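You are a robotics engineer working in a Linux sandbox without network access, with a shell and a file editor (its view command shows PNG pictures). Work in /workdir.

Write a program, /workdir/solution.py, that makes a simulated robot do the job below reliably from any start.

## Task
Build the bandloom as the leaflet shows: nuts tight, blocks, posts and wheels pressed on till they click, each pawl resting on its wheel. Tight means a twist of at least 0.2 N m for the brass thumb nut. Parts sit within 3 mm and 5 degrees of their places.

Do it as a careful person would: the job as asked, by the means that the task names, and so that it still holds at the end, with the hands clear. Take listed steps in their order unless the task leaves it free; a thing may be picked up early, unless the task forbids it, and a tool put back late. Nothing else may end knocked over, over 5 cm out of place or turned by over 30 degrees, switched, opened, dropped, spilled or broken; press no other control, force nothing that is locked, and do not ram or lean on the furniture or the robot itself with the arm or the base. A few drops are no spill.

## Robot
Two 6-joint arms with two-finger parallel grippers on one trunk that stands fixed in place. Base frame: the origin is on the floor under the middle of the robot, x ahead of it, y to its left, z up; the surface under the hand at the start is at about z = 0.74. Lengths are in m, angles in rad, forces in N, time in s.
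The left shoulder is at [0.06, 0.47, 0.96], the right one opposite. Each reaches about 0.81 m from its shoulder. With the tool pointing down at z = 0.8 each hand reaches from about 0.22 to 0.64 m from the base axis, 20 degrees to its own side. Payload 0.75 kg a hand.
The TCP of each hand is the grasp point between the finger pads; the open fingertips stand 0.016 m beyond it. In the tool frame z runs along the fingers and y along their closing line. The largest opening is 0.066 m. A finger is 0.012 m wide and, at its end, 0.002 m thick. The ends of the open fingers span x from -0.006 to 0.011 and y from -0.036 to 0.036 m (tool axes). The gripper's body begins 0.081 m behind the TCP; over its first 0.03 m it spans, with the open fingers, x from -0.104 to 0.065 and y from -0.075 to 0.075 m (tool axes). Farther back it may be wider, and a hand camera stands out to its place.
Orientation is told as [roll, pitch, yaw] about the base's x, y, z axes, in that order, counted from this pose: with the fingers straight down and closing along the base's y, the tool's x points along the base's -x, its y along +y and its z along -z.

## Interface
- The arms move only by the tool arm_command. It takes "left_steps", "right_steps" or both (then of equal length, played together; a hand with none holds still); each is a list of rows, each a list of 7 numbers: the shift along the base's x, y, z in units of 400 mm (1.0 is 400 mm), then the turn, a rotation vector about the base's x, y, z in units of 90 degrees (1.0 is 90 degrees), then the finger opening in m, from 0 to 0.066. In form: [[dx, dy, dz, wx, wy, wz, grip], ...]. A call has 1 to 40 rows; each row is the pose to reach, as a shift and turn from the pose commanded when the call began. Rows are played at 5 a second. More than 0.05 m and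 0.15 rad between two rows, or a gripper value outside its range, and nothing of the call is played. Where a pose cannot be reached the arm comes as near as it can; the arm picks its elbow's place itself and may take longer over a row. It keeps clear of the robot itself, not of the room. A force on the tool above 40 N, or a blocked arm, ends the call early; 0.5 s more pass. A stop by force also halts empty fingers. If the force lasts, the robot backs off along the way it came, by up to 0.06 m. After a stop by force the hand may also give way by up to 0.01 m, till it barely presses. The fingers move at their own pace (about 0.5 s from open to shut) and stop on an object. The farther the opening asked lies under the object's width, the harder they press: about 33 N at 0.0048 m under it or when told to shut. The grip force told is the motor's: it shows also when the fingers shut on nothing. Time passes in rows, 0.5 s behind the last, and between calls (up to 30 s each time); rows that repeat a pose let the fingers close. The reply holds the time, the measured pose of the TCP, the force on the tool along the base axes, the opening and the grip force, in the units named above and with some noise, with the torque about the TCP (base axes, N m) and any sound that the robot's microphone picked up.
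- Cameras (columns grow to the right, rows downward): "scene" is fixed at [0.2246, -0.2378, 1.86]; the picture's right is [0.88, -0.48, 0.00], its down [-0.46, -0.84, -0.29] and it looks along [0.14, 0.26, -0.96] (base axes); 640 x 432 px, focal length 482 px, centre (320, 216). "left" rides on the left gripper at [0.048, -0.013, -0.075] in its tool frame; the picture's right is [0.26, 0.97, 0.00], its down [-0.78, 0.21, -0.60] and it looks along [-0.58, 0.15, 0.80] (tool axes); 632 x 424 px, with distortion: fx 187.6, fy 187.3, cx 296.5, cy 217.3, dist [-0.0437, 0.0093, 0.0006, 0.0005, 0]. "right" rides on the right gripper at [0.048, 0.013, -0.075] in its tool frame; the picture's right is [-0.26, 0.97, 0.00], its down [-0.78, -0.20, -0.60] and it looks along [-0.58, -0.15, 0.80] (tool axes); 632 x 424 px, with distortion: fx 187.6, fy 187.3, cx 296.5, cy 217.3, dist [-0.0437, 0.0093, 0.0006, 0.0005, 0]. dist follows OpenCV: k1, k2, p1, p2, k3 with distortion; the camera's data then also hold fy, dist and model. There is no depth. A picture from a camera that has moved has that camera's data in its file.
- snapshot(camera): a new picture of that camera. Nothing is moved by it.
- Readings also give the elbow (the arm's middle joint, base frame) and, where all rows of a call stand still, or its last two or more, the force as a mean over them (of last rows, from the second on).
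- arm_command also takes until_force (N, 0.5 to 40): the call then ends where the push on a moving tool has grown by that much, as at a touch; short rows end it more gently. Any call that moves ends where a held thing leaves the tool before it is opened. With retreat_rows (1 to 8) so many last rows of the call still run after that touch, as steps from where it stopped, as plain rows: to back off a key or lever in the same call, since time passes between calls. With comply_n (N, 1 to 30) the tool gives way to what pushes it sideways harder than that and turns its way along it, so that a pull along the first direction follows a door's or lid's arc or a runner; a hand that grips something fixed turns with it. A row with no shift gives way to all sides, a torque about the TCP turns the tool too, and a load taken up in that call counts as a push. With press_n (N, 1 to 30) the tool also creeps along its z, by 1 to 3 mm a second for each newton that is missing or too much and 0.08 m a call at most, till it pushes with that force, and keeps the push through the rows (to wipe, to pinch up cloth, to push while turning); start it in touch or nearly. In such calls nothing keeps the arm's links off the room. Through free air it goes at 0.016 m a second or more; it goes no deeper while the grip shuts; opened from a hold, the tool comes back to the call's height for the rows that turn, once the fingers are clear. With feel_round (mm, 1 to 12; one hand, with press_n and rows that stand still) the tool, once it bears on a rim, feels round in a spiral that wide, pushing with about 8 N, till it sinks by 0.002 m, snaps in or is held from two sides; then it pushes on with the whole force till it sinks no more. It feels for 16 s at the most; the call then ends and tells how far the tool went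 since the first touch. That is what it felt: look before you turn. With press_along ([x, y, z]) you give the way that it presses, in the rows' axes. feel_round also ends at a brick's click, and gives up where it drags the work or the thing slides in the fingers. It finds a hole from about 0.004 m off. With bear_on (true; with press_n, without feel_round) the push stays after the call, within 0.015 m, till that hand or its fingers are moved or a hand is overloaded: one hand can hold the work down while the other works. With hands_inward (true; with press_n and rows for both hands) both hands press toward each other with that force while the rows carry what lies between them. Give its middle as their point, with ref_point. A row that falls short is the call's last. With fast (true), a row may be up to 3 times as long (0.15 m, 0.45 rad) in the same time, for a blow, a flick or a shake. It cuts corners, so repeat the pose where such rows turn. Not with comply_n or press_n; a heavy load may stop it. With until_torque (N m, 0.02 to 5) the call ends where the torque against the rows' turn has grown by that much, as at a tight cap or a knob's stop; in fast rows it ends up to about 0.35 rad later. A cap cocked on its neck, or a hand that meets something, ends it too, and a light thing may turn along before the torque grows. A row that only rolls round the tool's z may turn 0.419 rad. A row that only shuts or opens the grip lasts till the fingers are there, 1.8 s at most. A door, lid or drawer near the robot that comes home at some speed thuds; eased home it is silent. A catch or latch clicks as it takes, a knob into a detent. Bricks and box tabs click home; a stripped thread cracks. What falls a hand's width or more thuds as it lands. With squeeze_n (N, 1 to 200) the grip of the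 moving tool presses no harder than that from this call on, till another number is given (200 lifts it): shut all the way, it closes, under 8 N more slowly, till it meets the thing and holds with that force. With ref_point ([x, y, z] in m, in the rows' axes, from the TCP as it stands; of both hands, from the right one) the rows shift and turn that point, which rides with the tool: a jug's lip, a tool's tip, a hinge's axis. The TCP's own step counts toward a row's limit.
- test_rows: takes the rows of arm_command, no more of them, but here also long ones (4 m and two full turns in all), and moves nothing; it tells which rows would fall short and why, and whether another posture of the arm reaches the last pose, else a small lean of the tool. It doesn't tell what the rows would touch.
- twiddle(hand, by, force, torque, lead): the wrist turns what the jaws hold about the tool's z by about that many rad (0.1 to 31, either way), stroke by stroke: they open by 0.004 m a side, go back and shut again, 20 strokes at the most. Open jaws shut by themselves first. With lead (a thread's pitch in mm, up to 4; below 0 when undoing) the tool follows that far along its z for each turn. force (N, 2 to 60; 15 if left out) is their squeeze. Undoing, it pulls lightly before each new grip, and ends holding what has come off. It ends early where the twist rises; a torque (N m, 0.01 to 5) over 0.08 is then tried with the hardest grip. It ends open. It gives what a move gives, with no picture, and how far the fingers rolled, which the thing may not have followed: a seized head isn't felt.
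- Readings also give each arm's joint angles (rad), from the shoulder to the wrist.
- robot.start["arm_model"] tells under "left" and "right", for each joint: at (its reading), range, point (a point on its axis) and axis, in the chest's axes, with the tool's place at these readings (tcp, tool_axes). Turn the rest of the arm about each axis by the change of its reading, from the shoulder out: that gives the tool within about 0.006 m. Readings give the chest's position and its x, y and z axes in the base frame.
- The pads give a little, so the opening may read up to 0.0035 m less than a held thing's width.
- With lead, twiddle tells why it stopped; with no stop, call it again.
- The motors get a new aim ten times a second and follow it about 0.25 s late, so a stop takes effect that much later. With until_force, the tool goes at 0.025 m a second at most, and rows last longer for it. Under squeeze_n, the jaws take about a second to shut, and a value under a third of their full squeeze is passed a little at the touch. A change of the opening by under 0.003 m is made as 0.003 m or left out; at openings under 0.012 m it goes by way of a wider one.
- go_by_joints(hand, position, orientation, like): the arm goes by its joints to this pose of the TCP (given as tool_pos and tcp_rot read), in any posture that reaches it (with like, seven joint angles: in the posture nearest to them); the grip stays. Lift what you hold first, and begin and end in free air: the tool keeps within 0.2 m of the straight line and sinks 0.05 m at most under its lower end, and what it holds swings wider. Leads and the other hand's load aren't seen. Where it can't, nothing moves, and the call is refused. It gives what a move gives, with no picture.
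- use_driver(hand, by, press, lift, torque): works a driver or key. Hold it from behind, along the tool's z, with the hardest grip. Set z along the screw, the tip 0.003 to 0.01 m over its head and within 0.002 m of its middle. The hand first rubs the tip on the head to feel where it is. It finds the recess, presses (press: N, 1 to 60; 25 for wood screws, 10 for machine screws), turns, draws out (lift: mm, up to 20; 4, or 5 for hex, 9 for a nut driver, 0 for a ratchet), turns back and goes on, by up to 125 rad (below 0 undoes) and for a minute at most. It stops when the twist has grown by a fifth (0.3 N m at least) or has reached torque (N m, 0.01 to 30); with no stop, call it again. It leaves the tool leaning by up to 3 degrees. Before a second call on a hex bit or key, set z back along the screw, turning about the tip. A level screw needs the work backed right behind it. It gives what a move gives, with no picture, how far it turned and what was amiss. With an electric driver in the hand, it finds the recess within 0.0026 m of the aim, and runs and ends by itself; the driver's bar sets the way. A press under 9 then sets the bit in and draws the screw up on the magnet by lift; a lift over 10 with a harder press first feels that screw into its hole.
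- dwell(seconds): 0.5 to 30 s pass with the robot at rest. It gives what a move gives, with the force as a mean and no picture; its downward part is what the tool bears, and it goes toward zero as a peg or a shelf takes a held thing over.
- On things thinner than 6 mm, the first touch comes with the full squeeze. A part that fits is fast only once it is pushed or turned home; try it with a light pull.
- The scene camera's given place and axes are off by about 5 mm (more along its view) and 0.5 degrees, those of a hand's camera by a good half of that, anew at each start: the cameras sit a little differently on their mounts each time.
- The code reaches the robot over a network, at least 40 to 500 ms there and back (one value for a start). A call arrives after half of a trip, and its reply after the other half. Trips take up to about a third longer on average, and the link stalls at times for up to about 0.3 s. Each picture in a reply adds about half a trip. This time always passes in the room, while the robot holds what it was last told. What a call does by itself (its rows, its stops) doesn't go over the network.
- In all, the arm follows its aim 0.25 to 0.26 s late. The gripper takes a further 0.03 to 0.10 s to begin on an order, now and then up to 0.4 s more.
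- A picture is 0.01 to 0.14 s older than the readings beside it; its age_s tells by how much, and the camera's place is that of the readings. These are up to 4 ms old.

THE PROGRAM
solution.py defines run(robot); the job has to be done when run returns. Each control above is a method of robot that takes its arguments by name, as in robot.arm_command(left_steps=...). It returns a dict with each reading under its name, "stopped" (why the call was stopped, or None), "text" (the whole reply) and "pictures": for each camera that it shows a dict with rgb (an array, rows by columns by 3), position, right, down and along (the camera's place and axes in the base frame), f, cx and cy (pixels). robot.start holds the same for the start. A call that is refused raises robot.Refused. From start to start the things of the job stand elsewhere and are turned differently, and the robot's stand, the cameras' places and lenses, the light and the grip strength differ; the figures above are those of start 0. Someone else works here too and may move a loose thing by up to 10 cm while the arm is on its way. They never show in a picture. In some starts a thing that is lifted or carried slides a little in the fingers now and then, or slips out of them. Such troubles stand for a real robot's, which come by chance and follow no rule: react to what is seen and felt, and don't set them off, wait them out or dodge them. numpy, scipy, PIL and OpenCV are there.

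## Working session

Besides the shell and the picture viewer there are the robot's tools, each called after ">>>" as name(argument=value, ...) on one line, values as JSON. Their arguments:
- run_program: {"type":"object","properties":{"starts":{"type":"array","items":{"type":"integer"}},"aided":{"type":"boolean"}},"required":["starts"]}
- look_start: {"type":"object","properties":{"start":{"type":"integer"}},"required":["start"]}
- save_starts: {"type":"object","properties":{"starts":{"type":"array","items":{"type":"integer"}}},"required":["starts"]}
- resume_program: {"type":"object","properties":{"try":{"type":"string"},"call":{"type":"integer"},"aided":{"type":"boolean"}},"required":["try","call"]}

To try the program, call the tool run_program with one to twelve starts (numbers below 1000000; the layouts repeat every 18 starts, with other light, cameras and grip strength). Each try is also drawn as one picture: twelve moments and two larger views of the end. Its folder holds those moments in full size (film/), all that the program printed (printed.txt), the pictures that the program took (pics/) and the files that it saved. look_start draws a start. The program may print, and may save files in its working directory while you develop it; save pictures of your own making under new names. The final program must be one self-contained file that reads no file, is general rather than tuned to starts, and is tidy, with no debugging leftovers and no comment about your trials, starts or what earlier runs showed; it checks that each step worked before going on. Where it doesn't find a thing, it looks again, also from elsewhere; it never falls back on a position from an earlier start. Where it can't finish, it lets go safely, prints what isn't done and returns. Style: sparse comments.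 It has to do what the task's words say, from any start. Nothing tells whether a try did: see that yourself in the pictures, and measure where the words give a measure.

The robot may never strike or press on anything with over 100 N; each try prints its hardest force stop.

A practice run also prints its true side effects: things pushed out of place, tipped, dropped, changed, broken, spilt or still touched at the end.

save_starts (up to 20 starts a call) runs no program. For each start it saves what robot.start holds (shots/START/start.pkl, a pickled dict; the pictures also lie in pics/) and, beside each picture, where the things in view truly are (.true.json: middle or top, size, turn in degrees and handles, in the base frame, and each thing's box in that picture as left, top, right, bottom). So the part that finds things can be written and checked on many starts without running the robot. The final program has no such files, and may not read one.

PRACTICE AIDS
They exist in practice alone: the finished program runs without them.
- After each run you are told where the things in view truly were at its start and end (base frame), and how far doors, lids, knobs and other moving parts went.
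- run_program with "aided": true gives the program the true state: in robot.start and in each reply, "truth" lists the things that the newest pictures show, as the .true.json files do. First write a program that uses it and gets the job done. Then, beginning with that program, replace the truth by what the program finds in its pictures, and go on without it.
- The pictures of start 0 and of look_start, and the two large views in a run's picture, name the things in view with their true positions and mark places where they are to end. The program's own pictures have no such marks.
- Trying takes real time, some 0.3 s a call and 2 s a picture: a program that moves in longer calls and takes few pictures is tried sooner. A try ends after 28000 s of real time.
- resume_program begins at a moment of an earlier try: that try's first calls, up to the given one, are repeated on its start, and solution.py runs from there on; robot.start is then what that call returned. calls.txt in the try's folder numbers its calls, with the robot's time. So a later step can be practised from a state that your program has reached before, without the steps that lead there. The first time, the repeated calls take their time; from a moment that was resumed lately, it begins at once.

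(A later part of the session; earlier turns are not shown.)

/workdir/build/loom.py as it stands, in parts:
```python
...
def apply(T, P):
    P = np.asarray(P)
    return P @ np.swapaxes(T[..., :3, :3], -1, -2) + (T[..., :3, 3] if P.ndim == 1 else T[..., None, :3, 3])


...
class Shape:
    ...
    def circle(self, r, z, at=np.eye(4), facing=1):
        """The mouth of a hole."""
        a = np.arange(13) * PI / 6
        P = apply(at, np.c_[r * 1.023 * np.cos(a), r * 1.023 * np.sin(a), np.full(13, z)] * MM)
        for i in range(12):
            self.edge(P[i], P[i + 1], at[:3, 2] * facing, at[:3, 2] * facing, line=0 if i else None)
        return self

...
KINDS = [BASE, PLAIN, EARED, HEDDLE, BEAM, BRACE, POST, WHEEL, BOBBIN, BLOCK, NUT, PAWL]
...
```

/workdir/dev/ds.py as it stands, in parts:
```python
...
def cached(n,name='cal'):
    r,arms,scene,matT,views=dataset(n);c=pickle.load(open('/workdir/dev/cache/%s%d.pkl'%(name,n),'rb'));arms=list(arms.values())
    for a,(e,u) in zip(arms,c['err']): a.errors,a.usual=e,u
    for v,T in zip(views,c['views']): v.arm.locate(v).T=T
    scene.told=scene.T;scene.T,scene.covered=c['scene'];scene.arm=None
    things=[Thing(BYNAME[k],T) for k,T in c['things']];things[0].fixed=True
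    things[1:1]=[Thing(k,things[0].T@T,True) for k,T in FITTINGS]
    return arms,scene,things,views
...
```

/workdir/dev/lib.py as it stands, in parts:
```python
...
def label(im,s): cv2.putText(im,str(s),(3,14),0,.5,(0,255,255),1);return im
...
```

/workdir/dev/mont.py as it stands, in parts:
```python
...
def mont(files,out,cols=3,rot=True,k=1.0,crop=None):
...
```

```bash
cd /workdir; cat src/g_room.py; for f in dev/xlib.py dev/x_e1.py dev/x_survey.py dev/t_cal2.py dev/t_all.py dev/ds.py dev/lib.py dev/debug.py build.py; do echo "#### $f"; cat $f; done
```

```text
# ---------------------------------------------------------------- room to move

def surface(shape):
    return shape.skin(0.003 if shape.radius < 0.17 else 0.006 if shape.radius < 0.21 else 0.012)


def gap_to(shape, T, P, cap):
    """The least distance from the shape to the points, if it is under the cap."""
    P = (P - T[:3, 3]) @ T[:3, :3]
    P = P[((P > shape.lo - cap) & (P < shape.hi + cap)).all(1)]
    return min(cap, float(shape.distance(P).min())) if len(P) else cap


class Room:
    """The table, the things on it and any other solids, as obstacles."""

    def __init__(self, things, solids=()):
        self.things = things
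        self.clouds = [apply(T, surface(shape)).astype(np.float32) for shape, T in [t.solid for t in things if t.kind is not SHEET] + list(solids)]
        self.lo, self.hi = (np.array([f(P, 0) for P in self.clouds]) for f in (np.min, np.max))

    def clearance(self, solids, cap=0.02):
        for shape, T in solids:
            P = apply(T, shape.corners)
            lo, hi = P.min(0) - cap, P.max(0) + cap
            if lo[2] < TABLE + 0.03:
                cap = min(cap, (P[:, 2] - level_at(self.things, P)).min())
            for i in np.flatnonzero(((self.lo < hi) & (self.hi > lo)).all(1)):
                if cap > 0:
                    cap = gap_to(shape, T.astype(np.float32), self.clouds[i], cap)
        return cap


def lowest(solids):
    return min(apply(T, shape.corners)[:, 2].min() for shape, T in solids)


def raised(arm, q, height):
    """Joint angles near q with the hand and what it holds at least so high."""
    T = arm.tool(q)
    rise = max(0.0, height - lowest(arm.solids(q)))
    inward = unit((arm.shoulder - T[:3, 3]) * (1, 1, 0))
    options = arm.joints(moved(T, rise * EZ + np.arange(12)[:, None] * 0.01 * inward))
    options = options[(slack(options) > 0) & (abs(options - q).max(1) < 1.2)]
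    return options[0] if len(options) else q - EXTRA_LIFT * rise


EXTRA_LIFT = np.array([0, 2.2, 0, 0, 0, 0])


def route(arm, goal, room, margin=0.015):
    """Joint waypoints to the goal that keep clear of the room, or None."""
    def clear(a, b):
        move = abs(b - a) @ (0.6, 0.6, 0.5, 0.15, 0.25, 0.15)
        for s in np.random.default_rng(0).permutation(np.linspace(0, 1, int(move / 0.02) + 2)):
            q = a + s * (b - a)
            solids = arm.solids(q)
            need = min([margin] + [c + 0.25 * norm(arm.tool(q)[:3, 3] - p) for c, p in ends])
            if room.clearance(solids[:-1], need) < need or (arm.held and apply(solids[0][1], arm.held.kind.centre)[0] < edge):
                return False
        return True

    ends = [(0.7 * room.clearance(arm.solids(q)[:-1]) - 0.001, arm.tool(q)[:3, 3]) for q in (arm.q, goal)]
    edge = min([room.things[0].T[0, 3] - 0.19] + [p[0] - 0.04 for _, p in ends])
    rng = np.random.default_rng(1)
    for attempt in range(60):
        height = (0, 0.8, 0.84, 0.88, 0.92)[attempt] if attempt < 5 else rng.uniform(0.8, 0.96)
        a, b = (raised(arm, q, height) for q in (arm.q, goal))
        middle = [raised(arm, (a + (b - a) * s + rng.normal(0, 0.005 * attempt * (attempt > 4), 6)).clip(LOW, HIGH), height) for s in (0.33, 0.67)]
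        path = [arm.q, a] + middle * (attempt > 0) + [b, goal]
        if all(clear(u, v) for u, v in zip(path, path[1:])):
            while len(path) > 2:
                cut = next((i for i in range(1, len(path) - 1) if norm(path[i] - path[i - 1]) < 1e-6 or clear(path[i - 1], path[i + 1])), None)
                if cut is None:
                    break
                del path[cut]
            return path[1:]
    return None
#### dev/xlib.py
sys.path.insert(0,'/workdir/dev')
def restore(robot,n,name='found'):
    import ds
    d=pickle.load(open(ds.folder(n)+'/data.pkl','rb'));c=pickle.load(open('/workdir/dev/cache/%s%d.pkl'%(name,n),'rb'))
    arms=[Arm(ds.FakeRobot(d['start']),s) for s in ('left','right')]
    for a,(e,u) in zip(arms,c['err']):
        a.errors,a.usual,a.robot=e,u,robot;a.read(robot.start);a.aim=a.q+a.lead(a.q,0)
    by={k.name:k for k in KINDS+[SHEET,LEAFLET]}
    things=[Thing(by[k],T) for k,T in c['things']];things[1:1]=[Thing(k,things[0].T@T,True) for k,T in FITTINGS]
    return arms,things
def travel(arm,T,things,**how):
    arm.bias=np.eye(4);q=arm.joints(T);assert slack(q)>0,('unreachable',q)
    path=route(arm,q,Room([t for t in things if t is not arm.held]));assert path is not None
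    arm.glide(path,**how)
def line(arm,T,speed=.008,**how):
    return arm.glide(list(arm.joints(between(arm.tool(),T,np.array([.5,1])))),speed,**how)
SHOTS=[]
def look(arm,things,free=(),name=None):
    v=arm.snapshot();T0=v.T
    if arm.held: arm.held.T=arm.tool()@arm.hold;arm.held.in_hand=True
    near=[t for t in things if t is not arm.held and (t.kind in (SHEET,BASE) or (t.kind in KINDS and norm(t.centre-v.T[:3,3])<.12+t.shape.radius))]
    adjust([(v,t) for t in near],[[v]]+[[t] for t in free],spread((.0015,.006),*[(.002,.03)]*len(free)),(3,2.5,2,1.5,1.2,1),things)
    arm.bias=v.T@inv(T0)@arm.bias
    if arm.held:
        h=arm.held;h.T=arm.tool()@arm.hold
        adjust([(v,h)],[[h]],spread((.002,.05)),(6,5,4,3,2,1.5,1.2,1),things);print('   slip',(diff(inv(arm.tool())@h.T,arm.hold)*1e3).round(1),'fit %.2f'%rate(h,[v],things));arm.hold=inv(arm.tool())@h.T
    import lib
    SHOTS.append(lib.label(lib.overlay(v,near+[arm.held]*bool(arm.held),1.5,(110,60,480,370),scenery=things,gamma=.8),name or len(SHOTS)))
    cv2.imwrite('look%02d.png'%len(SHOTS),SHOTS[-1])
    return v
def sound(arm): return [l for l in arm.text.splitlines() if 'sound' in l.lower() or 'click' in l.lower()]
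def tilted(yaw,tilt): return expm(EZ*yaw)@expm(EY*tilt)@DOWN
#### dev/x_e1.py
exec(open('/workdir/dev/xlib.py').read())
def run(robot):
    (L,R),things=restore(robot,0)
    base=next(t for t in things if t.kind is BASE)
    for x,z in ((.25,.80),(.2,.80),(.15,.8),(.15,.86),(.1,.8),(.1,.86)):
        T=pose(DOWN,(x,.2,z));d=diff(T,L.tool())/np.r_[[.4]*3,[PI/2]*3]
        print(x,z,robot.test_rows(left_steps=[list(d)+[.066]])['text'][:230].replace('\n',' '))
    # grip depth on the plain side's wall
    side=next(t for t in things if t.kind is PLAIN)
    G=side.T@pose(DOWN,np.array([26,0,49.8])*MM)
    G=max(G@HALF_TURN,key=lambda T:slack(L.joints(T)));G=G@pose(p=-PAD)
    travel(L,G@shift(z=-.045),things,grip=.025);look(L,things,[side])
    G=side.T@pose(DOWN,np.array([26,0,49.8])*MM);G=max(G@HALF_TURN,key=lambda T:slack(L.joints(T)));G=G@pose(p=-PAD)
    for d in (-.013,-.008,0,.008,.016,.026):
        line(L,G@shift(z=d));L.set_grip(0);g=L.gap,L.squeeze;look(L,things,[side]);print('tip depth %.0f'%(1e3*(d+.016)),g,(diff(L.tool(),G)*1e3).round(1));L.set_grip(.025)
    line(L,G@shift(z=-.06))
    # drag the base by the near stud
    stud=lambda:moved(pose(DOWN,apply(base.T,np.array([0,MID-40,20.8])*MM))@pose(p=-PAD),EZ*.003)
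    travel(L,moved(stud(),EZ*.03),things,grip=.02);look(L,things,[base]);T=stud();line(L,T);L.set_grip(0);print('stud',L.gap,L.force)
    for k in range(1,5):
        line(L,moved(T,np.array([-.016,.005,0])*k),.004,rest=False);print(k,(diff(L.tool(),T)*1e3).round(1),L.force,L.stopped,sound(L))
    L.set_grip(.02);line(L,moved(L.tool(),EZ*.05));look(L,things)
    print(L.text)
#### dev/x_survey.py

LEANS = np.array([(0, 0)] + [(t * np.cos(a), t * np.sin(a)) for t in (0.3, 0.6, 0.85) for a in np.arange(8) * PI / 4])
ATT = (expm(np.c_[LEANS, np.zeros(len(LEANS))])[:, None] @ ROUND[::2, :3, :3] @ DOWN).reshape(-1, 3, 3)
def run(robot):
    arms = [Arm(robot, s) for s in ('left', 'right')]
    park = {a.side: a.joints(pose(DOWN, (0.25, 0.5 * a.sign, 1.1))) for a in arms}
    for a in sorted(arms, key=lambda a: -abs(a.tool()[1, 3])): a.go_by_joints(park[a.side])
    v = scene = View(robot.snapshot(camera='scene')['pictures']['scene'])
    G=grid(np.arange(.38,.63,.06),np.arange(-.14,.3,.06),np.arange(-.3,.31,.02))
    P=SHEET.resting(EZ,G[:,2],G[:,:2],TABLE);S=grid(np.arange(-.03,.031,.006),np.arange(-.03,.031,.006),[0])
    s,l=edge_scores(v,SHEET.shape,P,S,2,100);i,j=np.unravel_index(s.argmax(),s.shape);mat=Thing(SHEET,moved(P[i],S[j]))
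    adjust([(v,mat)],[[mat]],spread((.02,.02,1e-4,1e-4,1e-4,.05)),(3,2,1.5,1));v.maps={}
    pts = np.concatenate([apply(T, s.corners) for s, T in hand_solids(np.eye(4), WIDEST)])
    views = []
    rng = np.random.default_rng(0)
    G = grid(np.arange(-.21, .24, .04), np.arange(-.53, .58, .04), [0.005]); spots = apply(mat.T, G).astype(np.float32)
    got = np.zeros(len(G))
    for phase, n in ((0, 6), (1, 5)):
      for a in arms:
        eye = View(robot.start['pictures'][a.side]); eye.T = a.eye(); eye.cover(hand_solids(np.eye(4), WIDEST)[1:])
        R = ATT[rng.integers(len(ATT), size=5000)]
        xy = rng.uniform((.26, -.03), (.66, .68), (len(R), 2)) if a.sign > 0 else rng.uniform((.26, -.48), (.66, .08), (len(R), 2))
        low = np.where((phase == 1) & (xy[:, 1] < mat.T[1, 3] + .05), .845, .875)
        T = pose(R, np.c_[xy, low - (pts @ np.swapaxes(R, 1, 2))[..., 2].min(1)])
        q = a.joints(T); ok = (slack(q) > .08) & (apply(T, pts)[..., 0].max(1) < .69) & (apply(T, pts)[..., 0].min(1) > .2)
        q, T, low = q[ok][:1200], T[ok][:1200] @ a.eye(), low[ok][:1200]
        X = apply(inv(T).astype(np.float32), spots); uv = eye.lens(X); d = np.linalg.norm(X, axis=2)
        seen = ((uv > 12) & (uv < eye.size - 12)).all(-1) & ~eye.covered.ravel()[eye.cells(uv)] & (X[..., 2] > .4 * d)
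        quality = seen * (T[:, 2:3, 3] - MAT) / d * (0.2 / d) ** 2
        need = np.ones(len(G)) if phase == 0 else np.where((G[:, 1] < -.12) | (G[:, 0] < -.07), 1, .3)
        if phase == 0: got = np.zeros(len(G)); need = (abs(G[:, 0]) < .18) * np.where(abs(G[:, 1]) < .43, 1, .3)
        done, picks = [], []
        for k in range(n + (2 * a.sign * -1 if phase else 0)):
            gain = (need * (np.exp(-got) - np.exp(-got - quality))).sum(1)
            novel = np.min([np.linalg.norm((q - s) * (1, 1, 1, 1, 1.3, .5), axis=1) for s in done], 0) if done else 1
            i = np.argmax(gain * np.minimum(novel, 1.5) ** (1 if phase == 0 else .3)); got += quality[i]; done.append(q[i]); picks.append(i)
        if phase == 0: total = got.copy() if a is arms[0] else total + got; got = total
        k = 0
        while picks:
            i = min(picks, key=lambda i: abs(q[i] - a.q).max()); picks.remove(i)
            qs = a.q + np.linspace(0, 1, 21)[:, None] * (q[i] - a.q)
            H = apply(a.tool(qs), pts)
            dip = .875 - H[3:-3, :, 2].min()
            path = [q[i]]
            if dip > 0: path = [a.joints(moved(a.tool(qs[j]), (-max(0, H[..., 0].max() - .68), 0, dip + .01))) for j in (4, 10, 16)] + path
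            a.glide(path, grip=(0.066 if phase or k not in (1, 4) else 0.02)); k += 1
            v = a.snapshot(); v.arm = a.side; v.phase = phase; views.append(v)
        a.glide([a.joints(moved(a.tool(), (-.02, 0, .06))), park[a.side]])
    pickle.dump(dict(start={k: x for k, x in robot.start.items()}, scene=scene.__dict__, mat=mat.T, views=[v.__dict__ for v in views]), open('data.pkl', 'wb'))
    savelog()
#### dev/t_cal2.py
from t_cal import *
#('plate',Shape(3).box(-152, 152, -115.5, 115.5, -13.3, 0))
def second(n,nv=12,verbose=True):
    t0=time.process_time()
    arms,scene,mat,fit,base,views=first(n)
    for a in arms:
        own=[v for v in views if v.arm is a]
        fit_mount(a,own[:6]);[a.locate(v) for v in own];align_roughly(a,[v for v in own if v in views[:nv]],scene,mat,base)
        for v in own: v.T=a.camera(v.q)
    t1=time.process_time()
    plate=Thing(PLATE,base.T);sc=[plate]+fit
    use=views[:nv]
    calibrate(arms,use,scene,[mat,plate],sc,(9,8,7,6,5,4))
    for v in views: v.T=v.arm.camera(v.q)
    calibrate(arms,use,scene,[mat,plate],sc,(4,3,3,2,2,1.5))
    sc=[]
    for T in plate.T@HALF_TURN:
        b=Thing(BASE,T);f=adjust([(v,b) for v in use],[[b]],spread((1e-5,1e-5)),(1.5,),fit)[2];sc.append((f[:,0]*f[:,1]).sum()/f[:,0].sum())
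    base=Thing(BASE,(plate.T@HALF_TURN)[np.argmax(sc)])
    for v in views[nv:]: v.T=v.arm.camera(v.q)
    f=calibrate(arms,views,scene,[mat,base],[base]+fit,(3,2,2,1.5,1.2,1)).reshape(len(views)+1,-1,2)
    t2=time.process_time()
    res=np.array([diff(v.T,v.arm.camera(v.q)) for v in views])
    tr=[t for t in truth(n) if 'base' in t['name']]
    if verbose: print(n,'t %.1f %.1f'%(t1-t0,t2-t1),np.round(sc,2),((base.T[:2,3]-tr[0]['centre'][:2])*1e3).round(),'res',(res.std(0)*1e3).round(1))
    return arms,scene,mat,fit,base,views
if __name__=='__main__':
  for n in map(int,sys.argv[1:]):
    arms,scene,mat,fit,base,views=second(n)
    store(n,arms,scene,[mat,base],views)
#### dev/t_all.py
from t_find0 import *
from loom import seek
LO,HI=np.array([.24,-.56]),np.array([.77,.84])
def report(n,things):
    tr=alltruth(n);base=[t for t in things if t.kind is BASE][0]
    b=[t for t in tr if 'base' in t['name']][0];M=base.T@inv(pose(expm(EZ*np.radians(b['yaw'])),np.r_[b['centre'][:2],base.T[2,3]]))
    out=[]
    for k in KINDS[1:]:
        ts=[t for t in things if t.kind is k];s=' '.join('%d'%(100*t.merit) for t in ts)+' -'*(k.count-len(ts))
        for t in tr:
            if kindof(t['name']) is k:
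                d=min([norm((apply(x.T,k.shape.middle)-apply(M,np.array(t['centre'])))[:2]) for x in ts]+[9])
                if d>.008: s+=' !%d'%(d*1e3)
        out.append(k.name[:3]+' '+s)
    return ' '.join(out)
if __name__=='__main__':
  for n in map(int,sys.argv[1:]):
    arms,scene,things,views=cached(n);t0=time.process_time();LOG.clear()
    things.append(find_slab(scene,LEAFLET,TABLE,things[0].T[:2,3]+(.31,0),(.06,.17),(-.33,.33),(-3,0,.5)))
    find(KINDS[1:],views+[scene],things,LO,HI)
    mat=things[0];base=[t for t in things if t.kind is BASE][0]
    calibrate(arms,views,scene,[mat,base]+[t for t in things if t.kind in KINDS[1:] and t.fit>.52],things,(3,2.5,2,1.5,1.5,1.2))
    for t,(k,T) in zip(things[1:],FITTINGS): t.T=mat.T@T
    things=[t for t in things if t.kind not in KINDS[1:] or t.merit>.05]
    for t in things:
        if t.kind in KINDS[1:]: refine(t,best_views(views+[scene],t,things,6)[0],things)
    pass;LOG.clear()
    find(KINDS[1:],views+[scene],things,LO,HI)
    print(n,'%.0fs'%(time.process_time()-t0),report(n,things),flush=True)
    store(n,arms,scene,[t for t in things if t.kind in KINDS+[SHEET,LEAFLET]],views,'found');pickle.dump(LOG,open('cache/opt%d.pkl'%n,'wb'))
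#### dev/ds.py
from lib import *
def folder(n): return '/workdir/runs/%s_start%d'%('015' if n==1 else '016' if n<10 else '017',n)
class FakeRobot:
    class Refused(Exception): pass
    def __init__(s,start): s.start=start
def asview(d):
    v=View.__new__(View);v.__dict__.update(d);v.maps={};return v
def dataset(n):
    d=pickle.load(open(folder(n)+'/data.pkl','rb'));robot=FakeRobot(d['start'])
    arms={s:Arm(robot,s) for s in ('left','right')}
    views=[asview(v) for v in d['views']]
    for v in views: v.arm=arms[v.arm]
    return robot,arms,asview(d['scene']),d['mat'],views
def store(n,arms,scene,things,views,name='cal'):
    os.makedirs('/workdir/dev/cache',exist_ok=True)
    pickle.dump(dict(err=[(a.errors,a.usual) for a in arms],scene=(scene.T,scene.covered),things=[(t.kind.name,t.T) for t in things],views=[v.T for v in views]),open('/workdir/dev/cache/%s%d.pkl'%(name,n),'wb'))
BYNAME={k.name:k for k in KINDS+[SHEET,LEAFLET]}
def cached(n,name='cal'):
    r,arms,scene,matT,views=dataset(n);c=pickle.load(open('/workdir/dev/cache/%s%d.pkl'%(name,n),'rb'));arms=list(arms.values())
    for a,(e,u) in zip(arms,c['err']): a.errors,a.usual=e,u
    for v,T in zip(views,c['views']): v.arm.locate(v).T=T
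    scene.told=scene.T;scene.T,scene.covered=c['scene'];scene.arm=None
    things=[Thing(BYNAME[k],T) for k,T in c['things']];things[0].fixed=True
    things[1:1]=[Thing(k,things[0].T@T,True) for k,T in FITTINGS]
    return arms,scene,things,views
NAMES={'base':BASE,'eared':EARED,'plain':PLAIN,'heddle':HEDDLE,'beam':BEAM,'brace':BRACE,'post':POST,'wheel':WHEEL,'bobbin':BOBBIN,'block':BLOCK,'nut':NUT,'pawl':PAWL}
def kindof(name): return next((k for w,k in NAMES.items() if w in name),None)
def alltruth(n):
    out=[]
    for c in ('scene','left','right'):
        for t in json.load(open('/workdir/shots/%d/pics/000_%s.true.json'%(n%18,c)))['things']:
            if not any(o['name']==t['name'] and o['centre']==t['centre'] for o in out): out.append(t)
    return out
#### dev/lib.py
import sys,glob,json
sys.path.insert(0,'/workdir/build')
from loom import *
from util import load
from mont import mont
def overlay(view,things,k=2,crop=None,flip=True,scenery=None,gamma=1.0):
    im=view.rgb[...,::-1]
    if gamma!=1: im=(255*(im/255.)**gamma).astype(np.uint8)
    im=cv2.resize(np.ascontiguousarray(im),None,fx=k,fy=k,interpolation=cv2.INTER_CUBIC)
    for t in things:
        e=Edges(view,t.shape,t.T,in_front(view,t,things if scenery is None else scenery),not getattr(t,'in_hand',False))
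        if not len(e): continue
        P,uv,n,G=e.place(t.T)
        for (u,v),o in zip((uv+.5)*k-.5,e.outline): cv2.circle(im,(int(u*16),int(v*16)),10,(0,255,0) if o else (255,200,0),-1,cv2.LINE_AA,4)
    if crop is not None:
        x0,y0,x1,y1=[int(c*k) for c in crop];m=max(0,-x0,-y0,x1-im.shape[1],y1-im.shape[0])
        im=cv2.copyMakeBorder(im,m,m,m,m,0)[y0+m:y1+m,x0+m:x1+m]
    return np.ascontiguousarray(im[::-1,::-1]) if flip else np.ascontiguousarray(im)
def topdown(view,z,x0,x1,y0,y1,s=4000):
    xs=x1-(np.arange(int((x1-x0)*s))+.5)/s;ys=y1-(np.arange(int((y1-y0)*s))+.5)/s
    X,Y=np.meshgrid(xs,ys,indexing='ij');uv=view.project(np.stack([X,Y,np.full_like(X,z)],-1)).astype(np.float32)
    return cv2.remap(np.ascontiguousarray(view.rgb[...,::-1]),uv,None,cv2.INTER_CUBIC)
def label(im,s): cv2.putText(im,str(s),(3,14),0,.5,(0,255,255),1);return im
def truth(n): return json.load(open('/workdir/shots/%d/pics/000_scene.true.json'%(n%18)))['things']
#### dev/debug.py


import pickle, time, os, sys
np.set_printoptions(precision=4, suppress=True, linewidth=200)
LOG = []
def log(tag, *a):
    LOG.append((tag,) + tuple({k: v for k, v in x.items() if k != 'pictures'} if isinstance(x, dict) else x.copy() if isinstance(x, np.ndarray) else x for x in a))
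def savelog():
    pickle.dump(LOG, open('log.pkl', 'wb'))
#### build.py
import glob,sys,os,re
src=''.join(open(f).read() for f in sorted(glob.glob('/workdir/src/[a-z]_*.py')))
os.makedirs('/workdir/build',exist_ok=True)
open('/workdir/build/loom.py','w').write(src+open('/workdir/dev/debug.py').read())
final=''.join(l for l in src.splitlines(True) if not l.rstrip().endswith('#dbg'))
open('/workdir/build/final.py','w').write(final)
if len(sys.argv)>1:
    if sys.argv[1]=='final': open('/workdir/solution.py','w').write(final)
    else: open('/workdir/solution.py','w').write(src+open('/workdir/dev/debug.py').read()+open(sys.argv[1]).read())
```

View /workdir/pics/leaflet.png

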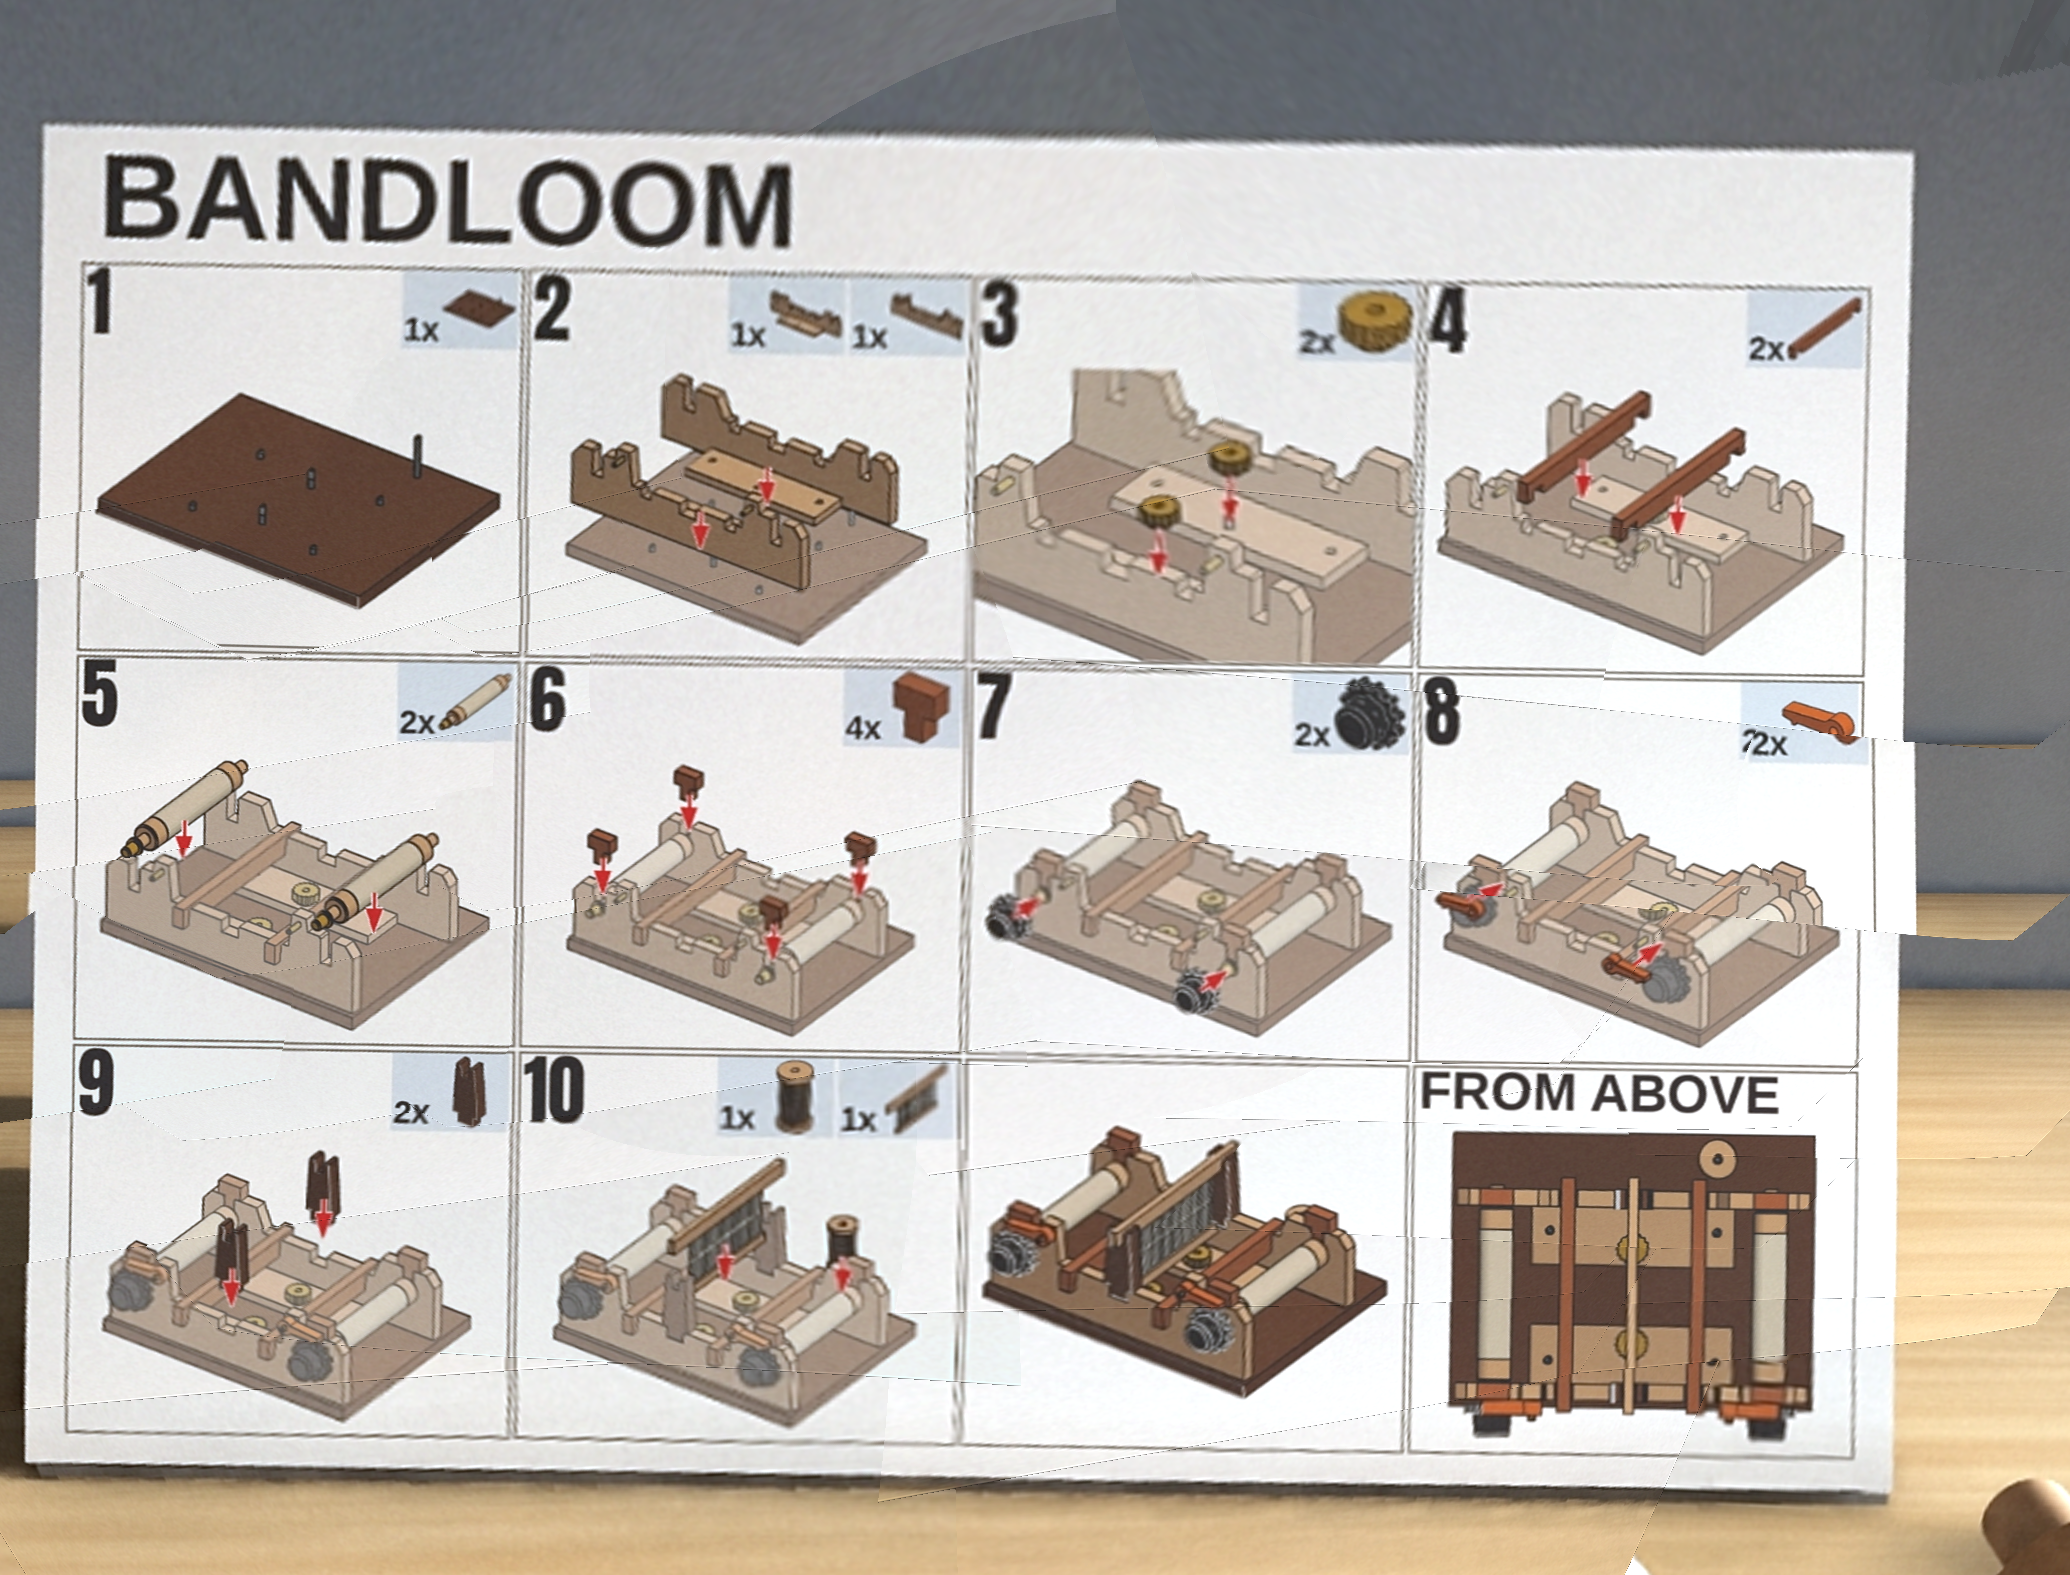

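```bash
cd /workdir/dev; cat > t_lay.py <<'E'
from ds import *
ims=[]
for n in map(int,sys.argv[1:]):
    arms,scene,things,views=cached(n,'found')
    im=np.full((420,760,3),255,np.uint8)
    px=lambda P:np.int32(np.c_[(0.85-P[:,1])*520,(0.88-P[:,0])*520])
    for t in things:
        for h in t.shape.hulls:
            cv2.polylines(im,[cv2.convexHull(px(apply(t.T,h)))],True,(0,0,200) if t.kind in KINDS[1:] else (120,120,120),1)
    for a in arms:
        c=px(a.shoulder[None])[0]
        for r in (.596,.72): cv2.circle(im,tuple(map(int,c)),int(r*520),(0,160,0),1)
    ims.append(label(im,n))
mont(ims,'/tmp/a.png',2)
E
python t_lay.py 0 2 9 17 5 13
```

```text
(no output)
```

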